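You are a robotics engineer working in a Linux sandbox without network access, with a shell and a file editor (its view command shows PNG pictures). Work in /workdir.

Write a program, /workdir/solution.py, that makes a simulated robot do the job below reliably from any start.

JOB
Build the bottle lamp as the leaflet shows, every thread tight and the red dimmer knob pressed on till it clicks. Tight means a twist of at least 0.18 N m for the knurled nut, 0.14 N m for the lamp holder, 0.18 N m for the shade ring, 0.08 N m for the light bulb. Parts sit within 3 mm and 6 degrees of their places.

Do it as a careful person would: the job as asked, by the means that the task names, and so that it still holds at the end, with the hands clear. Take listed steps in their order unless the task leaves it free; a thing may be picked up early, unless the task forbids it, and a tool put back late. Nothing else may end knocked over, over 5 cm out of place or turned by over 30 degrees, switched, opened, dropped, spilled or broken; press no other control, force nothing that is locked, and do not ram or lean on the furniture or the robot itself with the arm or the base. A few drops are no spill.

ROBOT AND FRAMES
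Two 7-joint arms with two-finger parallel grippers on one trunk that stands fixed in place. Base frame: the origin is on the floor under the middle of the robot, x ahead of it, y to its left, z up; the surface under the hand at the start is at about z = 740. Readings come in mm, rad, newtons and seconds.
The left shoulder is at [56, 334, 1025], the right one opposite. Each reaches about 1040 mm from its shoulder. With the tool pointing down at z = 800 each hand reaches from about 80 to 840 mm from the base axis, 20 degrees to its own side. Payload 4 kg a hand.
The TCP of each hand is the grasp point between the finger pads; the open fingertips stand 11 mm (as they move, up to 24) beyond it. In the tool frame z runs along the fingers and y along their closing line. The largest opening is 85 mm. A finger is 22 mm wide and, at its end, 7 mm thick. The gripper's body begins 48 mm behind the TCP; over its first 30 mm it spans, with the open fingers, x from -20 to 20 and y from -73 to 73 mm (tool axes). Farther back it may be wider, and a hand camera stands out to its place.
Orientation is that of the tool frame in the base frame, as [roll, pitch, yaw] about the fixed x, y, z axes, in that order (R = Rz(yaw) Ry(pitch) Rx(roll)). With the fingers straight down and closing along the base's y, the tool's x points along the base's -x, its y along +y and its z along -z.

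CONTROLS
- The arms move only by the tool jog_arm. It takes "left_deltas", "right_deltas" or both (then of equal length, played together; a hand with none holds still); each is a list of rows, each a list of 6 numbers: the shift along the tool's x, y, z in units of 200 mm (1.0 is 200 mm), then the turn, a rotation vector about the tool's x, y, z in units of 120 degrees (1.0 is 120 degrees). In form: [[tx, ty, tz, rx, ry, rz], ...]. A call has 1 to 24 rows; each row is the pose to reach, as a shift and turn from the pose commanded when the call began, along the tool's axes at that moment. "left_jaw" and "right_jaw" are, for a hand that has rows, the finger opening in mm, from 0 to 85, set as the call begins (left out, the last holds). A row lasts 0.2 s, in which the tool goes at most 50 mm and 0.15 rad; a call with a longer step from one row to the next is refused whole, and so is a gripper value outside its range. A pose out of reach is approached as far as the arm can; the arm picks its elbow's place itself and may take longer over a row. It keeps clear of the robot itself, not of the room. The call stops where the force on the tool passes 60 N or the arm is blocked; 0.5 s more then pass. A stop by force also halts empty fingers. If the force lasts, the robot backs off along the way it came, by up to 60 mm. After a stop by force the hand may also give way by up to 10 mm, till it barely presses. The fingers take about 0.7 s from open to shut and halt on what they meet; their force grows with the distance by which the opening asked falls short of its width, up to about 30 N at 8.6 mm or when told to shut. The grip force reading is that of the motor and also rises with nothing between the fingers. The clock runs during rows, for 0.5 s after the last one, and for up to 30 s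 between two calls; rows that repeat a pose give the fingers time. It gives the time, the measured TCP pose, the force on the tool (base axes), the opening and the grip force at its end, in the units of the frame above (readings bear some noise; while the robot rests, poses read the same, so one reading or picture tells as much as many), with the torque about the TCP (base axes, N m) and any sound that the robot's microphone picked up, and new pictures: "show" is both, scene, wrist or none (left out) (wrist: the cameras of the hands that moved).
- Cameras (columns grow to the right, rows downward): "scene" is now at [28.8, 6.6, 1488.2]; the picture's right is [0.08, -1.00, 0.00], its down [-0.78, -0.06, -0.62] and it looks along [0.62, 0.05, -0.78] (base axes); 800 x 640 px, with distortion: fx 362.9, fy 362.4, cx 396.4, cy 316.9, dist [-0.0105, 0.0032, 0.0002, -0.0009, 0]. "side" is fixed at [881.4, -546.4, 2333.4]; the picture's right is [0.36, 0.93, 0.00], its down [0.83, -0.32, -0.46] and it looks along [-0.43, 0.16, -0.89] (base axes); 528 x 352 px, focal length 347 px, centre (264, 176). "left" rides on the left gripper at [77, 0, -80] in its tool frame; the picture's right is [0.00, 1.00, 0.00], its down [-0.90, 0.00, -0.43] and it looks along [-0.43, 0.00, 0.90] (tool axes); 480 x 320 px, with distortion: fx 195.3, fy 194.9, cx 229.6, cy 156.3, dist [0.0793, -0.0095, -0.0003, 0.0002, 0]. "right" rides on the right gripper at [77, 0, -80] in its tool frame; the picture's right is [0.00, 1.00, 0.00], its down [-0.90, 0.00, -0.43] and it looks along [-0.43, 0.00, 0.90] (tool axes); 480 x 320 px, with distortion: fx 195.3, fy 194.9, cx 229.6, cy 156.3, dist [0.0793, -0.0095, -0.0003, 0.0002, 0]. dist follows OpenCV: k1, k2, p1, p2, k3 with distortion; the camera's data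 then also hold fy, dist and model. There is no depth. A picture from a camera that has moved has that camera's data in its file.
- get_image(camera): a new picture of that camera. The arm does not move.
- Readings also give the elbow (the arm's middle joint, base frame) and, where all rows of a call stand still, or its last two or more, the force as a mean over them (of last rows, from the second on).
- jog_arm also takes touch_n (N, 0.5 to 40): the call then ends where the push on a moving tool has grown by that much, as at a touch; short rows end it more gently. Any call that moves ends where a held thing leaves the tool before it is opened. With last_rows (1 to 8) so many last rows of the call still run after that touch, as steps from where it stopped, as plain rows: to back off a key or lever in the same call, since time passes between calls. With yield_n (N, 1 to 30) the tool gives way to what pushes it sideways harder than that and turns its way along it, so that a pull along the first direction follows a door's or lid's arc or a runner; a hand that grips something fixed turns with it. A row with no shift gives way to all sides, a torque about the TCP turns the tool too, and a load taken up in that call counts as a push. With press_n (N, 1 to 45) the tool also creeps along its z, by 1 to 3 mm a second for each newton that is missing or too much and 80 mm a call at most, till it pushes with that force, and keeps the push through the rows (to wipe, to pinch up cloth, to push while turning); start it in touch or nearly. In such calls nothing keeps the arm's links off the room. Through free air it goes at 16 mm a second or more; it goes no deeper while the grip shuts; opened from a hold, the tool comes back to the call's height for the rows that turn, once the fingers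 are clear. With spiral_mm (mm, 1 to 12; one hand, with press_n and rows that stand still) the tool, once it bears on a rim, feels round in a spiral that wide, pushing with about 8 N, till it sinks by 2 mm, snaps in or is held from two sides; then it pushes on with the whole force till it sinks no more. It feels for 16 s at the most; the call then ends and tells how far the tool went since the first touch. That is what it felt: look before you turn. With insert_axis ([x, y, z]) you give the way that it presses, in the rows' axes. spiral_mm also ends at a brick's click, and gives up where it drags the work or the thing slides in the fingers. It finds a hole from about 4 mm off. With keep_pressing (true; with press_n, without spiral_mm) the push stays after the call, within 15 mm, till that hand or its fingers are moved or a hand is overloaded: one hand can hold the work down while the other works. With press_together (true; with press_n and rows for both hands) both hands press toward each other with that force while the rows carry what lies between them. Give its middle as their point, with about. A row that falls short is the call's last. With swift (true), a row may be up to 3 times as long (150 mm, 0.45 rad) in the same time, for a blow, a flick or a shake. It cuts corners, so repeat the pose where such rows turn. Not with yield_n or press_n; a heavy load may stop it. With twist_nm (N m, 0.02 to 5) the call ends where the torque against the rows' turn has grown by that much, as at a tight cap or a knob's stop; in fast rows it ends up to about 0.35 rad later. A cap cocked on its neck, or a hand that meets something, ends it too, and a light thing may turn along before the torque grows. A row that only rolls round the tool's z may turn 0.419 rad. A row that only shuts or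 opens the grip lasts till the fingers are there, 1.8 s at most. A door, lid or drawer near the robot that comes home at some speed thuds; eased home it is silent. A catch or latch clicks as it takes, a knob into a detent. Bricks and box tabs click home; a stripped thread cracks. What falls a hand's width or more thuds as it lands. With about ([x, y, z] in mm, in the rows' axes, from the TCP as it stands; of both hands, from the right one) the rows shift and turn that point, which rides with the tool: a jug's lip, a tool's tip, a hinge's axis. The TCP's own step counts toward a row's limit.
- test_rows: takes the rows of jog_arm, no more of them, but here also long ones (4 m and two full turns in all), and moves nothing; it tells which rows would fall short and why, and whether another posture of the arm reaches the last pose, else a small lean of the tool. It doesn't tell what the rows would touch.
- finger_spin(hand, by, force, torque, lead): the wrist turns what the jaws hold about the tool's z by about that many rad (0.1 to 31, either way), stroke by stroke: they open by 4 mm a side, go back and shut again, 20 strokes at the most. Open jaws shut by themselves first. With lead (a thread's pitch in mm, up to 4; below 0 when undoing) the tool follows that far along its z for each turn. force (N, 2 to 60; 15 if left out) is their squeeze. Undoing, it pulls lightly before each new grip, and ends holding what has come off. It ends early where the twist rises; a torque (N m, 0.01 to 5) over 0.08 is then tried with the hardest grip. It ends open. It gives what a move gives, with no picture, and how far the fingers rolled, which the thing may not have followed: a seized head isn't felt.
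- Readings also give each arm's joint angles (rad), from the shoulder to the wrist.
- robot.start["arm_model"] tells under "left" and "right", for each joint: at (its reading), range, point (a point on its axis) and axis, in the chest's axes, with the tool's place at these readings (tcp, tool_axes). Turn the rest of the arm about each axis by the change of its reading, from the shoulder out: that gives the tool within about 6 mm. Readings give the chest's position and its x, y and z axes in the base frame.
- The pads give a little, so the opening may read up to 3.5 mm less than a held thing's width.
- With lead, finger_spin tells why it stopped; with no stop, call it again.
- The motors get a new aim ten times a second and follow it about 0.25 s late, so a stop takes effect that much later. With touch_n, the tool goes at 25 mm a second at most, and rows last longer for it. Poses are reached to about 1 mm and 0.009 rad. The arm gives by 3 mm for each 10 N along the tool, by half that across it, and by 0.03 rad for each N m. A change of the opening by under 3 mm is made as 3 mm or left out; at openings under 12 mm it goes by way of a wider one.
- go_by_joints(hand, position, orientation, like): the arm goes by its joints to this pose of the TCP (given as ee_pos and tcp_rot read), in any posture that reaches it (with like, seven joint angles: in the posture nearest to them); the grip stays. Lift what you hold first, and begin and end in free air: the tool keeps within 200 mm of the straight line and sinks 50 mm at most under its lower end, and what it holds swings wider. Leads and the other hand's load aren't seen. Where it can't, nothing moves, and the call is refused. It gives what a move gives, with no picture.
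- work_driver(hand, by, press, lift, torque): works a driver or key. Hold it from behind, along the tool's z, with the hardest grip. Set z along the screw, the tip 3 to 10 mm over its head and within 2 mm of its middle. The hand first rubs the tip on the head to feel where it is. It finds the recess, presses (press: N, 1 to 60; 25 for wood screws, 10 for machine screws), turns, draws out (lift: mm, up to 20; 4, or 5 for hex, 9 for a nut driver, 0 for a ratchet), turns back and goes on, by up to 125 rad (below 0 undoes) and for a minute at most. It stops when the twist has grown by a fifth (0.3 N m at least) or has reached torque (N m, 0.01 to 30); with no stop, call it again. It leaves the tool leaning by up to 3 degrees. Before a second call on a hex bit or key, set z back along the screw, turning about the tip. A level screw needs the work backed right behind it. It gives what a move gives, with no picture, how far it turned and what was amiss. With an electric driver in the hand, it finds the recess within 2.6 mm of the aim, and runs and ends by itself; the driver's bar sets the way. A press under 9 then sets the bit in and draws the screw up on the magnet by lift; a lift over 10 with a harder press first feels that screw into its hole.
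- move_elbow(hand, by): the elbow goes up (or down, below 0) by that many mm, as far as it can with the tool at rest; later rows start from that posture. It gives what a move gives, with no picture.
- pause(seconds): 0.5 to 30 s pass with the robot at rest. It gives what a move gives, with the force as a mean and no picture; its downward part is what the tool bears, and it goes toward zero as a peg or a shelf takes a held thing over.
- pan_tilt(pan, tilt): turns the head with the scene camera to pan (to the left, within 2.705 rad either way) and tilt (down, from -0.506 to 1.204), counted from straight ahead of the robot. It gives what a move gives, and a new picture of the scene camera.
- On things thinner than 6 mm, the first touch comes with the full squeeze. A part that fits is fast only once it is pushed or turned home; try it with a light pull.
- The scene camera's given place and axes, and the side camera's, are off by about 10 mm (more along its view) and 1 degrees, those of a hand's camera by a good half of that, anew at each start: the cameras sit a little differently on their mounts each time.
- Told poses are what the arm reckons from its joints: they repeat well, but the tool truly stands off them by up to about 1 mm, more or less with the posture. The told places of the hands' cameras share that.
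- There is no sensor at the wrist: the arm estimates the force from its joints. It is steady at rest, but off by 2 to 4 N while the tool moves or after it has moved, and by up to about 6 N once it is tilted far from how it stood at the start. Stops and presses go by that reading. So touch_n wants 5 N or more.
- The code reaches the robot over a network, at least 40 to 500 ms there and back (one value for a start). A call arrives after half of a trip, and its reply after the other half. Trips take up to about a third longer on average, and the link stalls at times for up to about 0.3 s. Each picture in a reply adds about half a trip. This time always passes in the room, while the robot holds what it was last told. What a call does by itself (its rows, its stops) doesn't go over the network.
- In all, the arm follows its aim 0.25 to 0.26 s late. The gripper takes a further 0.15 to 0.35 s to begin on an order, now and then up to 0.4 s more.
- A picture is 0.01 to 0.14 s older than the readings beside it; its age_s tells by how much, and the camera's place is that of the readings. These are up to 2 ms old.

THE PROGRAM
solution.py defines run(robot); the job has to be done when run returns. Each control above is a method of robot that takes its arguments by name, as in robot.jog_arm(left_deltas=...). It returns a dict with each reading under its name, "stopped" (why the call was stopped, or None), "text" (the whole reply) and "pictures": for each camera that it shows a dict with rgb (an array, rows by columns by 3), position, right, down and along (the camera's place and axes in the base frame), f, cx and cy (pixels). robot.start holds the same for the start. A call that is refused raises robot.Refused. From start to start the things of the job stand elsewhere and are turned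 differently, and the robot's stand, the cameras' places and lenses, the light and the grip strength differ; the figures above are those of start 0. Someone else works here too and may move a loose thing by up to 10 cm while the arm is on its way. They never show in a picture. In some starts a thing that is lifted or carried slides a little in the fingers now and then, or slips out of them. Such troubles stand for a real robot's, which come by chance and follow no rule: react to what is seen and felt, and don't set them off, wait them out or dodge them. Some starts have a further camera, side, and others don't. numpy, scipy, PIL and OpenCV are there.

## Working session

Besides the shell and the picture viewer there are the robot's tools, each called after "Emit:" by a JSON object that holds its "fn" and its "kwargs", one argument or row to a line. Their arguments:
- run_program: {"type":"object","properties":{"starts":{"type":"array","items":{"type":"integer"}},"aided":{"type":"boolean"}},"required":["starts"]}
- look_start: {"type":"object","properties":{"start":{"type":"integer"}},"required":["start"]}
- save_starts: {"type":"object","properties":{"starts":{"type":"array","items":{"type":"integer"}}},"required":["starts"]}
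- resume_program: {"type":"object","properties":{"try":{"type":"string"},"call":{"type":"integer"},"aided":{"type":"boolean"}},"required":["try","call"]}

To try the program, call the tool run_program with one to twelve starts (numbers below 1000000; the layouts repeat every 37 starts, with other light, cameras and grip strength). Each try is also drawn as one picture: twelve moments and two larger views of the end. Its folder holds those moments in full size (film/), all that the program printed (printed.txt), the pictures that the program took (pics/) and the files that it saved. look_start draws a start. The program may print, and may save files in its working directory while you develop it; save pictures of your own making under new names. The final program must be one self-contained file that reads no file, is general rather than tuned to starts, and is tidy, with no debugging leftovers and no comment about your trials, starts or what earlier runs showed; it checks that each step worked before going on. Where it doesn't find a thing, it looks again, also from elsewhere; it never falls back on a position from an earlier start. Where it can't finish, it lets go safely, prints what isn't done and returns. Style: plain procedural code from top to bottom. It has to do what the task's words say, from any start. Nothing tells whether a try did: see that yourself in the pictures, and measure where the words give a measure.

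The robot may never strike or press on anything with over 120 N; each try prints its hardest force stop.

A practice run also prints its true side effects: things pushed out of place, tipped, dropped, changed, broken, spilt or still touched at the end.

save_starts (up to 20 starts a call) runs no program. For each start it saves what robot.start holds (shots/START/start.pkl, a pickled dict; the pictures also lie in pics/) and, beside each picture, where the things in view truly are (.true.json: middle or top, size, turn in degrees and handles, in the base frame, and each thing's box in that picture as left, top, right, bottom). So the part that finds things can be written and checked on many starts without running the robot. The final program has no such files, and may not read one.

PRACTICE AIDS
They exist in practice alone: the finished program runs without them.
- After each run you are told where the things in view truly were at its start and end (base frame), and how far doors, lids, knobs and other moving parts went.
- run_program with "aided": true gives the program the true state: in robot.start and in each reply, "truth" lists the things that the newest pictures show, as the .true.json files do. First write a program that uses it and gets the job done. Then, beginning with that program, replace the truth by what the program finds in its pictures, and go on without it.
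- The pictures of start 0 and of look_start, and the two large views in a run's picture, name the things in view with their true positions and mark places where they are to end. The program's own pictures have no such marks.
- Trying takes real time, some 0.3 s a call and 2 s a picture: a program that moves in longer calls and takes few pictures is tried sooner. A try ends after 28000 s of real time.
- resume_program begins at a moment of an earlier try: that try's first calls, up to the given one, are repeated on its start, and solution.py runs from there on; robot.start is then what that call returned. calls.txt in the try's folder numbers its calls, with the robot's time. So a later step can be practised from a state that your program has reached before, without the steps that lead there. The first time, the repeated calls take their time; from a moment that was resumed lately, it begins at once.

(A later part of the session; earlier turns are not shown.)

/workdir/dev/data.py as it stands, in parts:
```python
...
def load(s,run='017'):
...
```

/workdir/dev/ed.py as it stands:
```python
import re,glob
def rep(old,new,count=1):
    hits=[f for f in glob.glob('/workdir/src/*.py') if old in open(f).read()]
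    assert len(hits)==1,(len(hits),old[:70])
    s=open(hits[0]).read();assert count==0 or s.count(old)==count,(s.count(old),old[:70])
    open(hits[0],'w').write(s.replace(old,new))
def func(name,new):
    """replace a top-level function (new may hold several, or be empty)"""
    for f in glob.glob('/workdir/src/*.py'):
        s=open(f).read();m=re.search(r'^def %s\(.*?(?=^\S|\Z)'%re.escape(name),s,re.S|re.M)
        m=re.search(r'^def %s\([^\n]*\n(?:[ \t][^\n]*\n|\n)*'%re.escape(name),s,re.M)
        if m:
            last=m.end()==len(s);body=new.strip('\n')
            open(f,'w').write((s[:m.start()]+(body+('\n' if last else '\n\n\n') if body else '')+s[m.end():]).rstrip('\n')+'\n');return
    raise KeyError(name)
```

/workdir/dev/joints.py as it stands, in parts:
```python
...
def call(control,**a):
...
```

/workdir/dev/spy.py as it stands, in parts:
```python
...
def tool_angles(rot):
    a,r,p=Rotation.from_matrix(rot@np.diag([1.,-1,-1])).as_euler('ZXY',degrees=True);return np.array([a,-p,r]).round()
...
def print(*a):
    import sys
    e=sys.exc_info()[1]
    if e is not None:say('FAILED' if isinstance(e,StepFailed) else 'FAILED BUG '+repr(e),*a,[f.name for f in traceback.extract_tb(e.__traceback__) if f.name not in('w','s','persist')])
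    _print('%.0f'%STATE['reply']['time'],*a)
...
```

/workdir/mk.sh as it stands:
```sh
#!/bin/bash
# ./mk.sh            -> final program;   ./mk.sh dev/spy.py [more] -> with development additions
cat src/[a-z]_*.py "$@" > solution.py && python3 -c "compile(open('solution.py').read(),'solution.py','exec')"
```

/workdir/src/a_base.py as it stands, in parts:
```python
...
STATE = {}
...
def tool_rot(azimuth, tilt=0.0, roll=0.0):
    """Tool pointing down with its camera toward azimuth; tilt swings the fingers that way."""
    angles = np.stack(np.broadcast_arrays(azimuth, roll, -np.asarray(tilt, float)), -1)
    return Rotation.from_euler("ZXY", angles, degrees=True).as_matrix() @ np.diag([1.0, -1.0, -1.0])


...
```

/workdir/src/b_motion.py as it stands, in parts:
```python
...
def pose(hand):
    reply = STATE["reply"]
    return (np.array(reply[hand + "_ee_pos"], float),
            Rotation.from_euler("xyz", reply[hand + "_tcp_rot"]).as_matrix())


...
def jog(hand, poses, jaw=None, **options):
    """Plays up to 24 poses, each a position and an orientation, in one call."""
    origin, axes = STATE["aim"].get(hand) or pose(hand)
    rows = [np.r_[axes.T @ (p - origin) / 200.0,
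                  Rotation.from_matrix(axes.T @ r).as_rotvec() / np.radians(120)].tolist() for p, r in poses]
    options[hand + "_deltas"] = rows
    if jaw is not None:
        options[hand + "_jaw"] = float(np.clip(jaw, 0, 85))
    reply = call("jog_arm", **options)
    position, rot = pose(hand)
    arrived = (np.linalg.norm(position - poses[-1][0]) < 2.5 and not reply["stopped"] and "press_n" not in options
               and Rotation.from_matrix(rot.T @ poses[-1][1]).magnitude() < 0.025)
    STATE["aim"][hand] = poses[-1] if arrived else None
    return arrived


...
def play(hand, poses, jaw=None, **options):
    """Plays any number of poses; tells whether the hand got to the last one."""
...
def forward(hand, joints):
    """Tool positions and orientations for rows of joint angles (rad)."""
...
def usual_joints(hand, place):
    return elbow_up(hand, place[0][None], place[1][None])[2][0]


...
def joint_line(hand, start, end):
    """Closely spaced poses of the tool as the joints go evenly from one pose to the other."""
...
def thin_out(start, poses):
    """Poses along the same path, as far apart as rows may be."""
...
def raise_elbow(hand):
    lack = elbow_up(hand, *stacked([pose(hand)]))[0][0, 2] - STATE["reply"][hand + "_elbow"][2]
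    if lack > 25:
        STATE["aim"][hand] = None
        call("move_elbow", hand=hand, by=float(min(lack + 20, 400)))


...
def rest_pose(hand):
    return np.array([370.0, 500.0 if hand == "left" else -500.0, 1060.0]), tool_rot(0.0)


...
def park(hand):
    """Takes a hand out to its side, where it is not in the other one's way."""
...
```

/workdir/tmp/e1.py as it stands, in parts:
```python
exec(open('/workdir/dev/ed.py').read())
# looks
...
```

```bash
cd /workdir && cat src/d_vision.py; cat dev/spy.py dev/smoke.py dev/sum.sh dev/d.sh; ls runs | tail -30
```

```text
# ---------------------------------------------------------------- cameras

CAMERA_PLACE = np.array([77.0, 0.0, -80.0])
CAMERA_AXES = Rotation.from_euler("YZ", [-25.5, 90], degrees=True).as_matrix()


def make_view(picture, hand, tool, width):
    return {"hand": hand, "rgb": picture["rgb"].astype(np.float32), "tool": tool, "width": width,
            "focal": np.array([picture["f"], picture.get("fy", picture["f"])], float),
            "middle": np.array([picture["cx"], picture["cy"]], float),
            "dist": np.array(picture.get("dist", np.zeros(5)), float),
            "told": (tool[0] + tool[1] @ CAMERA_PLACE, tool[1] @ CAMERA_AXES)}


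def eye_of(view, mount=None):
    """Place and axes of the camera, corrected by the error of its mount (shift, rotation vector)."""
    mount = STATE["mounts"][view["hand"]] if mount is None else mount
    position, axes = view["told"]
    return position + axes @ mount[:3], axes @ Rotation.from_rotvec(np.radians(mount[3:])).as_matrix()


def project(view, points, eye=None):
    position, axes = eye or eye_of(view)
    local = (np.asarray(points, float) - position) @ axes
    flat = np.clip(local[..., :2] / np.maximum(local[..., 2:], 1e-3), -1.9, 1.9)
    x, y, (k1, k2, p1, p2, k3) = flat[..., 0], flat[..., 1], view["dist"]
    r2 = np.minimum(x * x + y * y, 3.0)
    scale = 1 + r2 * (k1 + r2 * (k2 + r2 * k3))
    bent = np.stack([x * scale + 2 * p1 * x * y + p2 * (r2 + 2 * x * x), y * scale + p1 * (r2 + 2 * y * y) + 2 * p2 * x * y], -1)
    return bent * view["focal"] + view["middle"]


def sample(image, pixels):
    pixels = np.asarray(pixels, np.float32)
    if pixels.size == 0:
        return np.zeros(pixels.shape[:-1] + image.shape[2:], np.float32)
    rows = pixels.reshape(-1, pixels.shape[-2], 2)
    values = cv2.remap(image, rows[..., 0], rows[..., 1], cv2.INTER_LINEAR, borderMode=cv2.BORDER_REPLICATE)
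    return values.reshape(pixels.shape[:-1] + image.shape[2:])


def open_sight(view):
    """Mask of the picture: 1 where the hand itself is not in the way."""
    half, tip = view["width"] / 2, fingertip(view["width"])
    pieces = [[(11.5, half - 0.3, tip + 0.5), (11.5, half + 8, tip), (11.5, half - 0.3, tip - 40), (11.5, half + 8, tip - 40)],
              [(9, half + 7, tip - 7), (9, half + 14, tip - 9), (12, half + 17, tip - 40), (12, half, tip - 40)],
              [(15, half + 1, tip - 38), (15, half + 30, tip - 39), (16, half / 2 + 52, tip - 66), (20, 66, -75), (20, 12, -70), (18, 9, -56)],
              [(16, 0, -47), (16, 30, -47), (20, 0, -75), (20, 30, -75)], [(34, 0, -66), (30, 30, -66), (0, 0, -66)]]
    mask = np.ones(view["rgb"].shape[:2], np.float32)
    for piece in pieces:
        for side in (-1, 1):
            corners = np.vstack([np.array(piece) * [x, side, 1] for x in (-1, 1)])
            pixels = project(view, view["tool"][0] + corners @ view["tool"][1].T)
            cv2.fillConvexPoly(mask, cv2.convexHull((pixels * 8).astype(np.int32)), 0, shift=3)
    mask[[0, 1, -2, -1]] = mask[:, [0, 1, -2, -1]] = 0
    return mask


def hidden(eye, points, posts):
    """Which points the posts hide from the eye."""
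    posts = np.asarray(posts).reshape(-1, 5)
    rays = eye - points
    offsets = posts[:, :2] - points[..., None, :2]
    ends = np.sort((posts[:, 3:] - points[..., None, 2:]) / (rays[..., None, 2:] + 1e-9), -1)
    nearest = (offsets * rays[..., None, :2]).sum(-1) / ((rays[..., :2] ** 2).sum(-1, keepdims=True) + 1e-9)
    nearest = np.clip(nearest, np.maximum(ends[..., 0], 0), np.minimum(ends[..., 1], 1))
    gaps = np.linalg.norm(offsets - nearest[..., None] * rays[..., None, :2], axis=-1)
    return ((gaps < posts[:, 2]) & (ends[..., 1] > 0) & (ends[..., 0] < 1)).any(-1)


def in_sight(view, points, blockers=()):
    """Which points lie in the picture and are hidden neither by the hand nor by these posts."""
    if "open" not in view:
        view["open"] = open_sight(view)
    seen = sample(view["open"], project(view, points)) > 0.5
    return seen & ~hidden(eye_of(view)[0], points, blockers) if len(blockers) else seen


def blocking(views, centre, radius, posts):
    """Those of the posts that stand near a line of sight to a ball."""
    posts = np.asarray(posts).reshape(-1, 5)
    grown = posts + radius * np.array([0, 0, 1, -1, 1])
    eyes = np.array([eye_of(view)[0] for view in views])
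    return posts[[hidden(eyes, centre[None], post).any() for post in grown]]


def material_map(view, material):
    """For each pixel, how well its colour suits the material, from 0 to 1."""
    if material not in view:
        red, green, blue = np.log(cv2.GaussianBlur(view["rgb"], (0, 0), 0.6) / STATE["wood"][view["hand"]] + 0.06).transpose(2, 0, 1)
        features = ((red - green, 0.04), (blue - green, 0.07), (red - green + 0.45 * (blue - green), 0.03), (green, 0.2))
        view[material] = np.max([np.prod([np.clip(np.minimum(value - low, high - value) / soft + 0.5, 0, 1)
                                          for (value, soft), low, high in zip(features, box[::2], box[1::2])], axis=0)
                                 for box in MATERIALS[material]], axis=0).astype(np.float32)
    return view[material]


# ---------------------------------------------------------------- outlines

def crossings(section, points, rays):
    """Distances along the rays at which they cross the surface of a turned shape (nan for none)."""
    start, step, normal = section[:, :2], section[:, 2:4], section[:, 4:6]
    rise = (normal * start).sum(1) - normal[:, 1] * points[:, 2:]
    climb = -normal[:, 1] * rays[:, 2:]
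    flat = normal[:, 0] ** 2
    a = climb ** 2 - flat * (rays[:, :2] ** 2).sum(1)[:, None]
    b = rise * climb - flat * (points[:, :2] * rays[:, :2]).sum(1)[:, None]
    c = rise ** 2 - flat * (points[:, :2] ** 2).sum(1)[:, None]
    square = b * b - a * c
    root = np.sqrt(np.where(square > -1e-6, np.maximum(square, 0), np.nan))
    far = (-b + np.array([-1, 1])[:, None, None] * root) / np.where(np.abs(a) < 1e-9, 1e-9, a)
    hits = points[:, None] + far[..., None] * rays[:, None]
    offset = np.stack([np.hypot(hits[..., 0], hits[..., 1]), hits[..., 2]], -1) - start
    share = (offset * step).sum(-1) / (step ** 2).sum(1)
    real = (share >= 0) & (share <= 1) & (np.abs((offset * normal).sum(-1)) < 0.05) & (start[:, 0] + start[:, 0] + step[:, 0] > 0)
    return np.where(real, far, np.nan).transpose(1, 0, 2).reshape(len(points), -1)


def outline(view, section, centre, axis, blockers=(), spacing=2.0):
    """Visible edges of a turned shape: points, their outward directions, and which have the background behind them."""
    eye = eye_of(view)[0]
    across = np.cross(axis, eye - centre + 1e-6)
    frame = np.array([np.cross(unit(across), axis), unit(across), axis])
    eye = frame @ (eye - centre)
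    gap = spacing * np.linalg.norm(eye) / view["focal"][0]
    rows = []
    for corner, step, normal, before in section.reshape(-1, 4, 2):
        radius, height = corner
        if radius > 0:
            convex = before[0] * normal[1] - before[1] * normal[0] > 0
            angles = np.linspace(-np.pi, np.pi, int(np.clip(2 * np.pi * radius / gap, 16, 140)), endpoint=False)
            toward = np.stack([eye[0] * np.cos(angles) - radius, np.full(len(angles), eye[2] - height)], 1)
            faces = (toward @ before > 0).astype(int) + (toward @ normal > 0)
            edge = ((faces == 1) & convex) | ((faces == 2) & (before @ normal < 0.5))
            rows += [(angle, radius, height, *unit(before + normal), 1) for angle in angles[edge]]
        cosine = (normal @ [radius, height - eye[2]]) / max(normal[0] * eye[0], 1e-9)
        if normal[0] > 0.01 and abs(cosine) < 1:
            count = int(np.clip(np.linalg.norm(step) / gap * np.sqrt(1 - cosine ** 2) * eye[0] / np.linalg.norm(eye), 1, 40))
            rows += [(side * np.arccos(cosine), *(corner + (i + 0.5) / count * step), *normal, 0)
                     for i in range(count) for side in (-1, 1)]
    angle, radius, height, out, up, rim = np.array(rows).T
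    radial = np.stack([np.cos(angle), np.sin(angle), 0 * angle], 1)
    points = radial * radius[:, None] + UP * height[:, None]
    outward = radial * out[:, None] + UP * up[:, None]
    rays = unit(eye - points)
    far = crossings(section, points + 0.2 * outward, rays)
    square = unit(np.cross(np.cross(UP, radial), rays))
    outward = np.where(rim[:, None] > 0, square * np.where((square * outward).sum(1) < 0, -1, 1)[:, None], outward)
    points, outward = centre + points @ frame, outward @ frame
    keep = ~(far > 0).any(1) & in_sight(view, points, blockers)
    return points[keep], outward[keep], ~(far < 0).any(1)[keep]


def surface(view, section, centre, axis, blockers=()):
    """Visible points on the faces of a turned shape, and the share of its picture that each stands for."""
    frame = frame_along(axis).T
    eye = frame @ (eye_of(view)[0] - centre)
    gap = max(3.0, np.abs(section[:, :2]).max() / 7)
    rows = []
    for start, step, normal, _ in section.reshape(-1, 4, 2):
        length = np.linalg.norm(step)
        count = int(np.ceil(length / gap))
        for radius, height in start + step * (np.arange(count)[:, None] + 0.5) / count:
            rows += [(angle, radius, height, *normal, radius * length / count)
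                     for angle in (np.arange(14) + len(rows) % 3 / 3) * np.pi / 7]
    angle, radius, height, out, up, area = np.array(rows).T
    radial = np.stack([np.cos(angle), np.sin(angle), 0 * angle], 1)
    points, normals = radial * radius[:, None] + UP * height[:, None], radial * out[:, None] + UP * up[:, None]
    facing = (normals * unit(eye - points)).sum(1)
    front = (facing > 0.2) & (area > 0)
    points, normals, area = points[front], normals[front], (area * facing ** 2)[front]
    keep = ~(crossings(section, points + 0.2 * normals, unit(eye - points)) > 0).any(1)
    points, area = centre + points[keep] @ frame, area[keep] / area[keep].sum()
    keep = in_sight(view, points, blockers)
    return points[keep], area[keep]


def in_picture(view, points, outward):
    """Pixels of edge points and the directions across their edges."""
    eye = eye_of(view)
    pixels = project(view, points, eye)
    along = unit(project(view, points + 0.5 * np.cross(outward, unit(eye[0] - points)), eye) - pixels)
    return pixels, np.stack([along[:, 1], -along[:, 0]], 1)


def contrast(inner, outer):
    """How different two colours are, with a change of hue counting for more than a change of light."""
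    change = (inner - outer) / (0.5 * (inner + outer).mean(-1, keepdims=True) + 25)
    hue = inner / (inner.mean(-1, keepdims=True) + 15) - outer / (outer.mean(-1, keepdims=True) + 15)
    return np.sqrt(0.2 * (change ** 2).sum(-1) + (hue ** 2).sum(-1))


def trace(view, points, outward, reach):
    """Looks across an expected outline for the real one: its pixels, their directions and weights."""
    pixels, normals = in_picture(view, points, outward)
    if len(points) == 0:
        return pixels, normals, np.zeros(0)
    offsets = np.arange(-reach - 2.25, reach + 2.3, 0.25)
    lines = pixels[:, None] + offsets[:, None] * normals[:, None]
    aside = 0.7 * normals[:, None, ::-1] * [-1, 1]
    colours = (sample(view["rgb"], lines - aside) + sample(view["rgb"], lines) + sample(view["rgb"], lines + aside)) / 3
    strength, offsets = contrast(colours[:, :-6], colours[:, 6:]), offsets[3:-3]
    peaks = (strength[:, 4:-4] >= strength[:, 3:-5]) & (strength[:, 4:-4] > strength[:, 5:-3])
    liked = np.sqrt(strength[:, 4:-4]) * peaks * np.exp(-0.5 * (offsets[4:-4] / reach) ** 2)
    best, rows = liked.argmax(1) + 4, np.arange(len(points))
    window = best[:, None] + np.arange(-4, 5)
    changes = (colours[:, :-6] - colours[:, 6:])[rows[:, None], window]
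    slopes = (changes * unit(changes[:, 4:5])).sum(-1)
    slopes = np.maximum(slopes - 0.8 * slopes.max(1, keepdims=True), 0) + 1e-9
    found = (slopes * offsets[window]).sum(1) / slopes.sum(1)
    return pixels + found[:, None] * normals, normals, np.clip(strength[rows, best] / 0.15, 0, 1) * (liked.max(1) > 0)


def edge_votes(view, outlines, normals):
    """For each outline, given in pixels, how much of it lies on edges of the picture."""
    strength = contrast(sample(view["rgb"], outlines - 0.8 * normals), sample(view["rgb"], outlines + 0.8 * normals))
    return np.tanh(strength / 0.3).mean(1)


def disc(radius, step):
    ticks = np.arange(-int(radius / step), int(radius / step) + 1) * step
    grid = np.stack(np.meshgrid(ticks, ticks), -1).reshape(-1, 2)
    return grid[np.hypot(grid[:, 0], grid[:, 1]) <= radius]


def slide(view, section, centre, axis, radius, blockers=()):
    """Moves a shape on the level, by up to radius, to where its outline lies best on the picture's edges; gives how well, and where."""
    points, outward, _ = outline(view, section, centre, axis, blockers, 3.0)
    if len(points) < 15:
        return 0.0, centre
    moves = np.pad(disc(radius, radius / 12), ((0, 0), (0, 1)))
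    votes = edge_votes(view, project(view, points + moves[:, None]), in_picture(view, points, outward)[1])
    return votes.max() * len(points) ** 0.25, centre + moves[votes.argmax()]


def misfit(view, points, found, eye=None):
    pixels, normals, weights = found
    return ((project(view, points, eye) - pixels) * normals).sum(1) * weights


def forgiving(squares):
    """A loss that shrugs off stray edges but takes its last five terms, the changes from the guess, in full."""
    loss = np.array([np.log1p(squares), 1 / (1 + squares), -1 / (1 + squares) ** 2])
    loss[:, -5:] = [squares[-5:], np.ones(5), np.zeros(5)]
    return loss


def refine(views, section, centre, axis, slack, lean=(0, 0), reaches=(2.0, 1.25), blockers=(), frame=None):
    """Fits a shape to the edges in the views.

    slack tells how far it may be from the guess along the frame's axes, lean how far it may tilt from
    the frame's z and how far it may swing round it.
    """
    guess = (np.asarray(centre, float), np.asarray(axis, float))
    frame = np.eye(3) if frame is None else frame
    pivot = unit(np.cross(frame[:, 2], guess[1]) + 1e-6 * frame[:, 0])
    sideways = np.array([pivot, np.cross(guess[1], pivot)]).T
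    scale = np.r_[slack, np.radians(lean)]

    def moved(change):
        change = change * scale
        return guess[0] + frame @ change[:3], Rotation.from_rotvec(sideways @ change[3:]).as_matrix()

    change, support = np.zeros(5), 0.0
    for reach in reaches:
        centre, turn = moved(change)
        traced = []
        for view in views:
            points, outward, _ = outline(view, section, centre, turn @ guess[1], blockers)
            if len(points) > 5:
                traced.append((view, (points - centre) @ turn, trace(view, points, outward, reach), eye_of(view)))
        if not traced:
            return guess[0], guess[1], 0.0

        def errors(change):
            centre, turn = moved(change)
            return np.concatenate([misfit(view, centre + local @ turn.T, found, eye) for view, local, found, eye in traced] + [0.6 * change])

        fit = least_squares(errors, change, loss=forgiving, f_scale=0.3 * reach, max_nfev=12)
        change = fit.x
        weights = np.concatenate([found[2] for _, _, found, _ in traced])
        support = float(np.sum(weights * (np.abs(fit.fun[:-5]) < 0.8 * weights))) / max(len(weights), 35)
    centre, turn = moved(change)
    return centre, turn @ guess[1], support


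# ======================================================== development only
import pickle,time,traceback,copy
np.set_printoptions(precision=1,suppress=True,linewidth=190)
NAMES={'foot':'lamp foot','knob':'dimmer knob','cup':'brass foot cup','bottle':'drilled bottle','collar':'twine collar','cap':'brass neck cap','yellow bead':'yellow wooden bead','spacer':'white spacer','green bead':'green wooden bead','nut':'knurled nut','holder':'lamp holder','carrier':'shade carrier','ring':'shade ring','bulb':'light bulb','shade':'lamp shade'}
TR={};LOG=[];DET=open('detail.txt','w');CTX=[]
def say(*a):DET.write(' '.join(['%6.0f'%STATE['reply']['time'],*map(str,a)])+'\n');DET.flush()
def tool_angles(rot):
    a,r,p=Rotation.from_matrix(rot@np.diag([1.,-1,-1])).as_euler('ZXY',degrees=True);return np.array([a,-p,r]).round()
def err(n,pl):
    t=TR.get(NAMES[n])
    if t is None or pl is None:return '?'
    c=np.array(t['centre'],float)
    if n=='carrier':c[2]-=2.2
    tilt=angle_between(pl['axis'],UP)
    dt=min(tilt,180-tilt)-min(t['tilt'],180-t['tilt']) if n in SYMMETRIC else tilt-t['tilt']
    d=pl['centre']-c
    return 'err %s tilt %.0f(%.0f)%s'%(d,tilt,t['tilt'],' !!' if np.hypot(*d[:2])>2.2 or abs(d[2])>2.5 or abs(dt)>5 else '')
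class Tap:
    def __init__(s,r):s.r=r;s.start=r.start;s.Refused=r.Refused
    def __getattr__(s,n):
        def f(**a):
            r=getattr(s.r,n)(**a)
            for t in r.get('truth') or []:TR[t['name']]=dict(t,time=r.get('time'))
            ex=[l for l in r['text'].split('\n') if l.startswith(('heard','fingers rolled','the left tool went','the right tool went'))]
            if n=='go_by_joints' and r['time']>25 or n=='move_elbow' and a['by']>150:say('      NOTE',n,a['hand'],a.get('by'))
            if r.get('stopped') or ex or 'press_n' in a:
                h=a.get('hand') or ('left' if 'left_deltas' in a else 'right')
                say('     ',n,{k:v for k,v in a.items() if k in('press_n','touch_n','spiral_mm')},(r.get('stopped') or '')[:95].split(';')[0],ex,r.get(h+'_ee_pos'),'F',r.get(h+'_contact_force'),'w',r.get(h+'_grip_width'))
            return r
        return f
def spy(name,after):
    fn=globals()[name]
    def w(*a,**k):
        CTX.append(name);t0=time.process_time()
        try:r=fn(*a,**k)
        finally:CTX.pop()
        try:
            m=after(r,*a)
            if m is not None:say('  '*len(CTX),name,m,'(%.1fs)'%(time.process_time()-t0) if time.process_time()-t0>4 else '')
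        except Exception as e:say('spy',name,repr(e))
        return r
    globals()[name]=w
def _look(v,h):
    keep={k:copy.deepcopy(STATE.get(k)) for k in('parts','built','held','fallen','mounts','wood','board','leaflet','shaft','lost at')}
    LOG.append(dict(ctx=list(CTX),setbacks=STATE['setbacks'],cam=h,pic=STATE['pictures'][h],pose=v['tool'],w=v['width'],time=STATE['reply']['time'],all=dict(TR),state=keep,step=STATE.get('step')))
    return '#%d %s %s %s'%(len(LOG)-1,h[0],v['tool'][0].round(),tool_angles(v['tool'][1]))
def sc(n):
    p=STATE['parts'].get(n);return '%s score %.2f %s'%(n,p.get('score',-1),err(n,p)) if p else n+' none'
spy('look',_look)
spy('find_parts',lambda r,v:'\n'+'\n'.join('            '+sc(n) for n in LOOKS))
spy('inspect',lambda r,n:sc(n))
spy('track',lambda r,n,v:'%s %s'%(r,sc(n)))
spy('plan_grasp',lambda g,n,o:'%s %s'%(o.__name__,g and '%s merit %.1f phi %.0f tool %s jaw %.0f'%(g['hand'],g['merit'],np.degrees(np.arctan2(g['hold']['axis'][0],-g['hold']['axis'][2])),tool_angles(g['rot']),g['jaw'])))
spy('grip',lambda r,h,n,p:'%s w %.1f'%(r,opening(h)))
_see_hold=see_hold
def see_hold(v):
    g=held_place(v['hand']);n=STATE['held'][v['hand']]['name'];p=_see_hold(v)
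    say('  '*len(CTX),'see_hold',n,'moved',v['tool'][1].T@(p['centre']-g['centre']),'%.1f deg'%angle_between(p['axis'],g['axis']),err(n,p),'| prior',err(n,g).replace('!!','SLID'));return p
spy('see_lamp',lambda r,*a:err('foot',STATE['parts']['foot']))
spy('find_shaft',lambda r,*a:'%s %s %s'%(r,r and '%.1f at %.0f'%(np.linalg.norm(STATE['shaft']),heading(STATE['shaft'])),'lamp foot' in TR and wrap(TR['lamp foot']['yaw']-90)))
spy('see_on_lamp',lambda r,n:'rise %s %s true %s'%(r if r is None else round(r,1),sc(n),TR.get(NAMES[n],{}).get('foot_top_z')))
spy('lower_part',lambda r,h,n:'%s underside %.1f'%(r,underside(h)))
spy('press_knob',lambda r:STATE['clicked'])
spy('screw_down',lambda r,n:r)
spy('slide_lamp',lambda r:'')
spy('follow',lambda r,h,p,*a:None if r else 'NOTE short %s %s %s'%(h,pose(h)[0]-p,STATE['reply'][h+'_joint angles']))
spy('hunt',lambda r,n:n)
spy('set_down',lambda r,h:h)
spy('pass_over',lambda r,h:h)
spy('look_at',lambda *a:None)
spy('line_up',lambda *a:None)
spy('pick',lambda *a:None)
_persist=persist
def persist(step,name):
    STATE['step']=name;say('STEP',name);return _persist(step,name)
import builtins;_print=builtins.print
def print(*a):
    import sys
    e=sys.exc_info()[1]
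    if e is not None:say('FAILED' if isinstance(e,StepFailed) else 'FAILED BUG '+repr(e),*a,[f.name for f in traceback.extract_tb(e.__traceback__) if f.name not in('w','s','persist')])
    _print('%.0f'%STATE['reply']['time'],*a)
_run=run
def run(robot):
    for t in robot.start.get('truth') or []:TR[t['name']]=t
    try:_run(Tap(robot))
    except Exception as e:_print('CRASH',repr(e));say(traceback.format_exc())
    finally:
        print('robot time %.0f, cpu %.0f'%(STATE['reply']['time'],time.process_time()));pickle.dump(LOG,open('log.pkl','wb'))
# mock robot: moves ideally, hands out the pictures of an earlier run in order; stops after the survey and the foot
import sys,os,pickle,runpy,numpy as np
from scipy.spatial.transform import Rotation as R
os.makedirs('/tmp/smoke',exist_ok=True);os.chdir('/tmp/smoke')
L=pickle.load(open('/workdir/runs/018_start9/log.pkl','rb'))
class Stop(BaseException):pass
class Robot:
    class Refused(Exception):pass
    start=pickle.load(open('/workdir/shots/9/start.pkl','rb'))
    def __init__(s):s.r=dict(s.start,text='',stopped=None);s.k=0
    def put(s,h,p,r):s.r=dict(s.r,**{h+'_ee_pos':list(p),h+'_tcp_rot':list(R.from_matrix(r).as_euler('xyz'))});return s.r
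    def jog_arm(s,**a):
        h='left' if 'left_deltas' in a else 'right';d=np.array(a[h+'_deltas'][-1]);r=R.from_euler('xyz',s.r[h+'_tcp_rot']).as_matrix()
        if h+'_jaw' in a:s.r=dict(s.r,**{h+'_grip_width':a[h+'_jaw']})
        return s.put(h,s.r[h+'_ee_pos']+r@d[:3]*200,r@R.from_rotvec(d[3:]*np.radians(120)).as_matrix())
    def go_by_joints(s,hand,position,orientation,like):return s.put(hand,position,R.from_euler('xyz',orientation).as_matrix())
    def move_elbow(s,**a):return s.r
    def get_image(s,camera):
        if s.k>=11:raise Stop
        e=L[s.k];s.k+=1;return dict(s.put(camera,*e['pose']),pictures={camera:e['pic']})
try:runpy.run_path('/workdir/solution.py')['run'](Robot())
except Stop:print('smoke ok')
#!/bin/bash
# dev/sum.sh RUN : what went wrong in each start
for d in /workdir/runs/$1_start*; do echo "== ${d##*start}: $(tail -2 $d/printed.txt | tr '\n' ' ')"; grep -h "${2:-FAILED\|NOTE\|thud\|!!\|SLID\|spy \|set_down\|pass_over\|slide_lamp}" $d/detail.txt | grep -v '^  *[a-z]' | sed "s/  */ /g; s/'fit_part', //; s/'put_on', //; s/, 'play', 'jog', 'call'//; s/score -1.00 //; s/the force on the tool changed by as much as was asked//" | cut -c1-150 | head -${3:-14}; done
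#!/bin/bash
# dev/d.sh run start from-time to-time
awk -v a=${3:-0} -v b=${4:-99999} '$1+0>=a && $1+0<=b && $1 ~ /^[0-9]+$/' /workdir/runs/$1_start$2/detail.txt | sed -e "s/the force on the tool changed by as much as was asked//; s/jog_arm //; s/stopped in //; s/ (left hand)://; s/ (right hand)://; s/{'touch_n': 6.0}/touch/; s/ it sank and bears again, or is held from two sides/sank/; s/the [a-z]* tool went since the first touch://; s/\[\] //; s/score -1.00 //; s/  */ /g; s/the twist at the wrist rose to the torque asked for/TWIST/" | cut -c1-200
020_start4
020_start6
020_start7
020_start8
021_start12
021_start14
021_start15
021_start17
021_start19
021_start20
021_start25
021_start26
021_start28
021_start30
021_start33
021_start6
022_start11
022_start13
022_start16
022_start18
022_start2
022_start21
022_start23
022_start24
022_start27
022_start29
022_start31
022_start32
023_start13
024_start13
```

```bash
cd /workdir && cp -r src src_bak5 && dev/d.sh 022 13 150 330 | head -50; python3 -c "
import pickle,numpy as np
s=pickle.load(open('shots/13/start.pkl','rb'));print(np.array(s['arm_model']['right']['range']))"
```

```text
 154 look #14 l [588. 42. 844.] [ 15. -22. -0.] 
 154 see_lamp err [1.3 0. 0.5] tilt 0(0) 
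 158 touch row 5 [588.6, 41.9, 820.3] F [0.1, 1.4, 2.0] w 0.0
 160 {'press_n': 15.0} [588.9, 41.9, 819.9] F [-2.0, 3.1, 15.1] w 0.0
 162 {'press_n': 24.0} [589.7, 42.1, 819.1] F [-3.6, 3.1, 22.7] w 0.0
 164 {'press_n': 32.0} ['heard: snap'] [589.6, 42.2, 818.6] F [-5.4, 3.8, 32.3] w 0.0
 168 press_knob True 
 170 look #15 l [636. 59. 915.] [ 20. -10. 0.] 
 170 see_lamp err [ 0.9 -0.4 0.5] tilt 0(0) 
 170 see_on_lamp rise 0.0 knob err [-0.6 -1.1 0. ] tilt 0(0) true [777.0, 793.0] 
 170 STEP cup
 176 look #16 l [439. 354. 857.] [-20. -10. 0.] 
 176 inspect cup score 0.76 err [1.1 0.2 0.4] tilt 0(0) 
 176 plan_grasp plan_placing right merit -14.4 phi 50 tool [90. 50. 0.] jaw 75 
 194 look #17 r [411. 358. 800.] [90. 50. 0.] 
 194 track True cup score 0.62 err [1. 0.2 0.4] tilt 0(0) 
 200 grip True w 58.9 
 207 follow NOTE short right [-101.1 43.8 -126. ] [1.59, 1.573, 2.173, 1.304, 1.585, -1.925, -3.056] 
 207 NOTE move_elbow right 329.70821094289556
 211 NOTE move_elbow right 227.25763356653874
 227 follow NOTE short right [ 62.7 -206.5 40.3] [1.101, 1.552, 2.656, 1.314, 1.695, -2.049, -3.061] 
 227 NOTE move_elbow right 374.2247757790451
 230 NOTE move_elbow right 222.10238584285344
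 238 FAILED cup: the right hand does not get to its pose ['fit_part', 'put_on', 'line_up', 'travel']
 240 NOTE move_elbow right 246.16775034330954
 244 follow NOTE short right [ 109.6 -210. 148.4] [1.279, 1.787, 2.595, 1.574, 1.791, -2.049, -3.061] 
 244 NOTE move_elbow right 400.0
 247 NOTE move_elbow right 249.00462662609107
 256 NOTE move_elbow right 250.235790200956
 259 follow NOTE short right [ 110.4 -210.4 147.9] [1.276, 1.787, 2.597, 1.573, 1.787, -2.051, -3.061] 
 259 NOTE move_elbow right 400.0
 263 NOTE move_elbow right 250.4788228586208
 270 FAILED cup: the right hand does not get to its pose ['free_hands', 'set_down', 'travel']
 272 NOTE move_elbow right 250.11324242880642
 276 follow NOTE short right [ 109.2 -209.5 148.6] [1.279, 1.785, 2.594, 1.573, 1.792, -2.049, -3.061] 
 276 NOTE move_elbow right 400.0
 280 NOTE move_elbow right 249.51935986120702
 290 NOTE move_elbow right 247.4863441722439
 294 follow NOTE short right [ 110.8 -211.2 149.2] [1.274, 1.784, 2.594, 1.564, 1.794, -2.049, -3.061] 
 294 NOTE move_elbow right 400.0
 298 NOTE move_elbow right 259.6158290284766
 303 FAILED cup: the right hand does not get to its pose ['free_hands', 'set_down', 'travel']
 306 NOTE move_elbow right 251.32331550037088
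 311 follow NOTE short right [ 111.6 -212.2 148.1] [1.271, 1.782, 2.588, 1.56, 1.796, -2.051, -3.063] 
 311 NOTE move_elbow right 400.0
 315 NOTE move_elbow right 259.4182894734911
 324 NOTE move_elbow right 251.81199564654162
 327 follow NOTE short right [ 109.6 -210.3 148. ] [1.278, 1.789, 2.597, 1.571, 1.791, -2.051, -3.063] 
 327 NOTE move_elbow right 400.0
[[-3.05433  3.05433]
 [-2.19911  2.19911]
 [-3.05433  3.05433]
 [ 0.03491  2.53073]
 [-3.05433  3.05433]
 [-2.04204  2.04204]
 [-3.05433  3.05433]]
```

```bash
cd /workdir && ls runs/022_start13 runs/024_start13; grep -n "go_by" runs/022_start13/calls.txt | head; awk 'NR>=1' runs/022_start13/calls.txt | sed -n '/ 20[0-9]\./,/ 24[0-9]\./p' | cut -c1-200 | head -40; diff <(sed -n '/^def park/,/^# ---/p' runs/022_start13/solution.py 2>/dev/null | head -30) <(sed -n '/^def park/,$p' src/b_motion.py) | head -20
```

```text
runs/022_start13:
calls.txt
detail.txt
film
film.png
log.pkl
pics
printed.txt
solution.py

runs/024_start13:
calls.txt
detail.txt
film
film.png
log.pkl
pics
printed.txt
solution.py
2:2 8.5 s go_by_joints
4:4 16.3 s go_by_joints
87 200.0 s jog_arm
88 201.4 s jog_arm
89 204.2 s jog_arm
90 207.1 s jog_arm
91 208.6 s move_elbow
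92 210.8 s jog_arm
93 213.4 s move_elbow
94 216.4 s jog_arm
95 218.6 s move_elbow
96 220.3 s jog_arm
97 222.5 s jog_arm
98 226.6 s jog_arm
99 227.8 s move_elbow
100 230.4 s jog_arm
101 233.2 s move_elbow
102 235.6 s jog_arm
103 237.8 s jog_arm
104 240.2 s jog_arm
21,23d20
< 
< 
< # ---------------------------------------------------------------- the parts
```

```bash
cd /workdir && cat dev/joints.py; dev/d.sh 024 13 190 330 | cut -c1-220 | head -40
```

```text
_call=call
def call(control,**a):
    if control=='jog_arm' and STATE.get('step')=='cup':
        t=STATE['robot'].r.test_rows(**{k:v for k,v in a.items() if k.endswith('deltas')})
        say('        T',{k:v for k,v in t.items() if k not in('text','pictures','truth') and not k.startswith(('left_','right_'))},t['text'][:400].replace('\n',' / '))
    r=_call(control,**a)
    h=a.get('hand') or ('left' if 'left_deltas' in a else 'right')
    if control!='get_image' and STATE.get('step')=='cup':say('        J',control,len(a.get(h+'_deltas',[])),h[0],pose(h)[0].round(),tool_angles(pose(h)[1]),r[h+'_joint angles'],np.round(usual_joints(h,pose(h)),2).tolist())
    if STATE['reply']['time']>215:raise RuntimeError("enough")
    return r
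 192 J 7 l [440. 366. 857.] [ -0. -10. -0.] [-0.6, 0.693, -0.792, 1.803, 0.52, 1.072, -0.419] [-0.08, 0.54, 0.0, 1.82, 0.02, 0.96, 0.07]
 192 look #16 l [440. 366. 857.] [ -0. -10. -0.] 
 192 inspect cup score 0.69 err [0.5 0. 0.4] tilt 0(0) 
 192 plan_grasp plan_placing right merit -14.4 phi 50 tool [90. 50. 0.] jaw 75 
 195 J move_elbow 0 l [440. 366. 857.] [ -0. -10. -0.] [-0.321, 0.571, -0.34, 1.815, 0.222, 0.974, -0.126] [-0.08, 0.54, 0.0, 1.82, 0.02, 0.96, 0.07]
 195 T {'stopped': None, 'every row is in reach': ''} every row is in reach
 199 J 7 l [ 369. 499. 1059.] [ 0. -0. -0.] [-0.738, 0.124, -0.267, 1.689, 0.035, 1.333, 0.463] [-0.5, 0.11, 0.0, 1.7, 0.0, 1.33, 0.5]
 199 T {'stopped': None, 'every row is in reach': ''} every row is in reach
 202 J 9 r [ 470. -121. 1009.] [60. 34. 17.] [-0.353, 0.351, -0.531, 1.84, -0.6, 0.904, 1.168] [0.05, 0.3, 0.0, 1.85, -0.79, 1.02, 1.33]
 202 T {'stopped': None, 'every row is in reach': ''} every row is in reach
 205 J 10 r [353. 247. 887.] [90. 50. -0.] [0.302, 0.937, -0.909, 1.822, -0.864, -0.084, 1.752] [0.86, 0.7, 0.0, 1.85, -1.81, 0.54, 2.36]
 211 J move_elbow 0 r [353. 246. 887.] [90. 50. -0.] [0.435, 0.824, -0.656, 1.829, 1.168, -0.141, -0.391] [0.86, 0.7, 0.0, 1.85, -1.82, 0.54, 2.36]
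 211 T {'stopped': None, 'every row is in reach': ''} every row is in reach
 213 J 4 r [411. 357. 799.] [90. 50. 0.] [0.459, 1.297, -0.963, 1.353, 1.257, 0.202, -0.157] [0.91, 1.05, 0.0, 1.38, -1.63, 0.49, 2.11]
 213 look #17 r [411. 357. 799.] [90. 50. 0.] 
 213 track True cup score 0.74 err [ 0.2 -0.1 0.4] tilt 0(0) 
 213 T {'stopped': None, 'every row is in reach': ''} every row is in reach
 215 J 1 r [411. 357. 800.] [90. 50. -0.] [0.461, 1.295, -0.962, 1.354, 1.257, 0.201, -0.161] [0.91, 1.05, 0.0, 1.38, -1.64, 0.49, 2.12]
 215 T {'stopped': None, 'every row is in reach': ''} every row is in reach
 216 J 1 r [410. 357. 800.] [90. 50. -0.] [0.463, 1.292, -0.955, 1.358, 1.258, 0.195, -0.168] [0.91, 1.05, 0.0, 1.38, -1.64, 0.49, 2.12]
 216 Traceback (most recent call last):
```

```bash
cd /workdir && cat > dev/flip.py <<'EOF'
def survey(_):
    STATE['surveyed']=True
    def J(h='right'):return np.round(STATE['reply'][h+'_joint angles'],2).tolist(),pose(h)[0].round().tolist(),tool_angles(pose(h)[1]).tolist(),STATE['reply'][h+'_elbow']
    def go(p,r,like,tag):
        STATE['aim']['right']=None
        try:
            call('go_by_joints',hand='right',position=list(map(float,p)),orientation=Rotation.from_matrix(r).as_euler('xyz').tolist(),like=list(map(float,like)));_print(tag,'OK',J());return True
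        except STATE['robot'].Refused as e:_print(tag,'REFUSED',str(e)[:300]);return False
    bad=np.array([1.276,1.787,2.597,1.573,1.787,-2.0,-3.0])
    p,r=forward('right',bad[None]);_print('bad pose',p[0],tool_angles(r[0]))
    # get there by rows along a joint line, high up
    rest=rest_pose('right')
    for z in (1200,):
        hi=(np.array([353.,150,z-100]),tool_rot(90,50))
        play('right',thin_out(pose('right'),joint_line('right',pose('right'),hi)));_print('hi',J())
    for tag,like in (('flip',bad),):
        for tgt in ((np.array([600.,-150,1100]),r[0]),(np.array([450.,-300,1150]),tool_rot(0)),(np.array([370.,-500,1100]),tool_rot(0))):
            if go(*tgt,like,tag):break
    _print('now',J())
    try:park('right')
    except StepFailed as e:_print(e)
    _print('after park',J())
    for z,p in ((1085,rest[0]),(1200,rest[0]),(1000,rest[0]),(1100,np.array([600.,-400,0])),(1200,np.array([600.,-400,0])),(1100,np.array([500.,-200,0]))):
        t=(np.r_[p[:2],z],rest[1])
        if np.abs(STATE['reply']['right_joint angles']-usual_joints('right',pose('right'))).max()<1.3:break
        go(*t,usual_joints('right',t),'unwind %s'%t[0])
    _print('end',J())
    raise RuntimeError('enough')
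EOF
python3 - <<'EOF'
exec(open('/workdir/dev/ed.py').read())
rep('''    reply = call("jog_arm", **options)
''','''    STATE["aim"][hand] = None
    reply = call("jog_arm", **options)
''')
EOF
./mk.sh dev/spy.py dev/flip.py
```

```text
(no output)
```

Emit:
{"fn": "run_program", "kwargs": {
  "starts": [13],
  "aided": true
}}

```text
start 13: the program ran to its end; ended at 62 s after 11 calls; force stops 0; side effects: none; picture: runs/025_start13/film.png
truly, at the start (base frame, mm): lamp foot middle [537.0, 49.0, 863.0], turned 84.0 degrees; brass foot cup middle [410.0, 365.0, 755.0], turned 8.0 degrees; drilled bottle middle [623.0, 233.0, 809.0], turned 151.0 degrees; twine collar middle [517.0, 211.0, 756.0], turned -177.0 degrees; brass neck cap middle [407.0, 238.0, 755.0], turned -25.0 degrees; yellow wooden bead middle [592.0, 344.0, 760.0], turned -35.0 degrees; white spacer middle [585.0, 399.0, 754.0], turned -8.0 degrees; green wooden bead middle [359.0, 292.0, 758.0], turned 25.0 degrees; shade carrier middle [438.0, -353.0, 755.0], turned 113.0 degrees; lamp shade middle [658.0, -324.0, 807.0], turned 50.0 degrees; knurled nut middle [543.0, 382.0, 754.0], turned 6.0 degrees; lamp holder middle [369.0, -61.0, 768.0], turned -84.0 degrees; shade ring middle [552.0, -178.0, 755.0], turned -90.0 degrees; light bulb middle [481.0, -195.0, 765.0], turned -69.0 degrees; dimmer knob middle [434.0, -63.0, 757.0], turned 94.0 degrees; lamp project board middle [522.0, 22.0, 752.0], turned -90.0 degrees
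truly, at the end (base frame, mm): lamp foot middle [537.0, 49.0, 863.0], turned 84.0 degrees; brass foot cup middle [410.0, 365.0, 755.0], turned 8.0 degrees; drilled bottle middle [623.0, 233.0, 809.0], turned 151.0 degrees; twine collar middle [517.0, 211.0, 756.0], turned -177.0 degrees; brass neck cap middle [407.0, 238.0, 755.0], turned -25.0 degrees; yellow wooden bead middle [592.0, 344.0, 760.0], turned -35.0 degrees; white spacer middle [585.0, 399.0, 754.0], turned -8.0 degrees; green wooden bead middle [359.0, 292.0, 758.0], turned 25.0 degrees; shade carrier middle [438.0, -353.0, 755.0], turned 113.0 degrees; lamp shade middle [658.0, -324.0, 807.0], turned 50.0 degrees; knurled nut middle [543.0, 382.0, 754.0], turned 6.0 degrees; lamp holder middle [369.0, -61.0, 768.0], turned -84.0 degrees; shade ring middle [552.0, -178.0, 755.0], turned -90.0 degrees; light bulb middle [481.0, -195.0, 765.0], turned -69.0 degrees; dimmer knob middle [434.0, -63.0, 757.0], turned 94.0 degrees
bad pose [501.  -94.5 957.1] [-21.  35. -23.]
hi ([0.13, 0.31, -0.72, 1.76, -0.72, 0.61, 1.3], [355.0, 149.0, 1101.0], [90.0, 50.0, 0.0], [186.1, -321.1, 1426.0])
flip OK ([1.19, 1.27, 2.19, 1.2, 2.13, -1.67, -3.06], [600.0, -150.0, 1100.0], [-21.0, 35.0, -23.0], [224.1, 40.0, 1143.0])
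now ([1.19, 1.27, 2.19, 1.2, 2.13, -1.67, -3.06], [600.0, -150.0, 1100.0], [-21.0, 35.0, -23.0], [224.1, 40.0, 1143.0])
after park ([-0.42, 0.1, 0.09, 1.63, -0.01, 1.41, 0.52], [370.0, -500.0, 1085.0], [-0.0, -0.0, -0.0], [96.1, -352.0, 1443.1])
end ([-0.42, 0.1, 0.09, 1.63, -0.01, 1.41, 0.52], [370.0, -500.0, 1085.0], [-0.0, -0.0, -0.0], [96.1, -352.0, 1443.1])
CRASH RuntimeError('enough')
62 robot time 62, cpu 0
```

```bash
cd /workdir && cat runs/025_start13/calls.txt; sed -n '/^def unwind/,/^def travel/p' runs/022_start13/solution.py; sed -n '95,135p' runs/022_start13/calls.txt | tr '\n' ';'; dev/d.sh 022 13 327 2000 | grep -v move_elbow | head -30
```

```text
1 1.1 s jog_arm
2 8.5 s go_by_joints
3 9.5 s jog_arm
4 16.3 s go_by_joints
5 21.1 s jog_arm
6 38.1 s go_by_joints
7 39.2 s move_elbow
8 41.4 s jog_arm
9 44.2 s move_elbow
10 45.9 s jog_arm
11 61.6 s go_by_joints
def unwind(hand):
    """Takes the hand to its resting place by the joints, if it is not there yet or the arm is twisted out of its usual posture."""
    position, rot = rest_pose(hand)
    joints = usual_joints(hand, (position, rot))
    if np.abs(STATE["reply"][hand + "_joint angles"] - joints).max() > 1.3 or np.linalg.norm(pose(hand)[0] - position) > 30:
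        STATE["aim"][hand] = None
        try:
            call("go_by_joints", hand=hand, position=(position + 25 * UP).tolist(),
                 orientation=Rotation.from_matrix(rot).as_euler("xyz").tolist(), like=joints.tolist())
        except STATE["robot"].Refused:
            move(hand, position)
    STATE["parked"][hand] = True


def park(hand):
    """Takes a hand out to its side, where it is not in the other one's way."""
    position, rot = rest_pose(hand)
    if not follow(hand, position, rot):
        follow(hand, position, pose(hand)[1])
    if np.linalg.norm(pose(hand)[0] - position) > 150:
        raise StepFailed("the %s hand does not get out of the way" % hand)
    unwind(hand)


def travel(hand, position, rot, jaw=None):
95 218.6 s move_elbow;96 220.3 s jog_arm;97 222.5 s jog_arm;98 226.6 s jog_arm;99 227.8 s move_elbow;100 230.4 s jog_arm;101 233.2 s move_elbow;102 235.6 s jog_arm;103 237.8 s jog_arm;104 240.2 s jog_arm;105 241.6 s move_elbow;106 243.7 s jog_arm;107 245.0 s move_elbow;108 247.2 s jog_arm;109 250.0 s move_elbow;110 251.8 s jog_arm;111 253.2 s jog_arm;112 255.6 s jog_arm;113 257.0 s move_elbow;114 259.2 s jog_arm;115 260.4 s move_elbow;116 262.6 s jog_arm;117 265.4 s move_elbow;118 267.8 s jog_arm;119 270.1 s jog_arm;120 272.4 s jog_arm;121 273.9 s move_elbow;122 276.0 s jog_arm;123 277.2 s move_elbow;124 279.5 s jog_arm;125 282.3 s move_elbow;126 284.7 s jog_arm;127 286.9 s jog_arm;128 289.9 s jog_arm;129 291.3 s move_elbow;130 294.2 s jog_arm;131 295.4 s move_elbow;132 297.5 s jog_arm;133 300.2 s move_elbow;134 301.9 s jog_arm;135 303.4 s jog_arm; 327 follow NOTE short right [ 109.6 -210.3 148. ] [1.278, 1.789, 2.597, 1.571, 1.791, -2.051, -3.063] 
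 337 FAILED cup: the right hand does not get to its pose ['free_hands', 'set_down', 'travel']
 344 follow NOTE short right [ 101.1 -203. 146.4] [1.265, 1.803, 2.611, 1.588, 1.778, -2.051, -3.063] 
 361 follow NOTE short right [ 100.2 -201.9 147.2] [1.267, 1.805, 2.618, 1.595, 1.773, -2.051, -3.06] 
 372 FAILED cup: the right hand does not get to its pose ['free_hands', 'set_down', 'travel']
 378 follow NOTE short right [ 100.3 -203.6 146.8] [1.264, 1.805, 2.616, 1.595, 1.777, -2.053, -3.061] 
 396 follow NOTE short right [ 101.1 -203. 146.9] [1.267, 1.803, 2.613, 1.59, 1.777, -2.047, -3.06] 
 406 FAILED cup: the right hand does not get to its pose ['free_hands', 'set_down', 'travel']
 413 follow NOTE short right [ 110.8 -211.8 148.4] [1.274, 1.78, 2.588, 1.566, 1.796, -2.049, -3.063] 
 431 follow NOTE short right [ 110.1 -209.8 148.9] [1.278, 1.784, 2.594, 1.569, 1.792, -2.049, -3.061] 
 442 FAILED cup: the right hand does not get to its pose ['free_hands', 'set_down', 'travel']
 448 touch row 7 [392.0, -160.7, 799.2] F [1.3, 0.5, 0.6] w 57.6
 453 set_down right 
 460 follow NOTE short right [ 3.1 9.3 -18.1] [1.15, 1.471, 2.11, 2.131, 1.911, -2.047, -3.063] 
 462 follow NOTE short right [ 13.6 318.1 -161.3] [1.159, 1.398, 2.15, 2.094, 1.977, -2.046, -3.061] 
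 464 follow NOTE short right [ 12.4 316.6 -139.3] [1.157, 1.344, 2.173, 2.065, 2.023, -2.051, -3.063] 
 464 FAILED cup: the right hand does not get out of the way ['fit_part', 'put_on', 'fetch', 'locate', 'inspect', 'look_at', 'travel', 'park']
 464 STEP hands
```

```bash
cd /workdir && cat > dev/flip.py <<'EOF'
def J(h='right'):return np.round(STATE['reply'][h+'_joint angles'],2).tolist(),pose(h)[0].round().tolist(),tool_angles(pose(h)[1]).tolist(),STATE['reply'][h+'_elbow']
def go(h,p,r,like,tag):
    STATE['aim'][h]=None
    try:
        call('go_by_joints',hand=h,position=list(map(float,p)),orientation=Rotation.from_matrix(r).as_euler('xyz').tolist(),like=list(map(float,like)));_print(tag,'OK',J(h));return True
    except STATE['robot'].Refused as e:_print(tag,'REFUSED',str(e)[:300]);return False
_unwind=unwind
def unwind(h):
    if STATE['reply']['time']<30:return _unwind(h)
    rest=rest_pose(h)
    def ok():return np.abs(STATE['reply'][h+'_joint angles']-usual_joints(h,pose(h))).max()<1.3
    if not ok():
        _print('twisted',STATE['reply']['time'],J(h))
        for p in ((370,-500,1085),(370,-500,1200),(500,-500,1085),(600,-450,1150),(300,-700,1100)):
            if ok():break
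            t=(np.array(p,float),rest[1]);go(h,*t,usual_joints(h,t),'unwind %s'%t[0])
        raise RuntimeError('enough')
    STATE['parked'][h]=True
    if STATE['reply']['time']>330:raise RuntimeError('no flip')
EOF
./mk.sh dev/spy.py dev/flip.py
```

```text
(no output)
```

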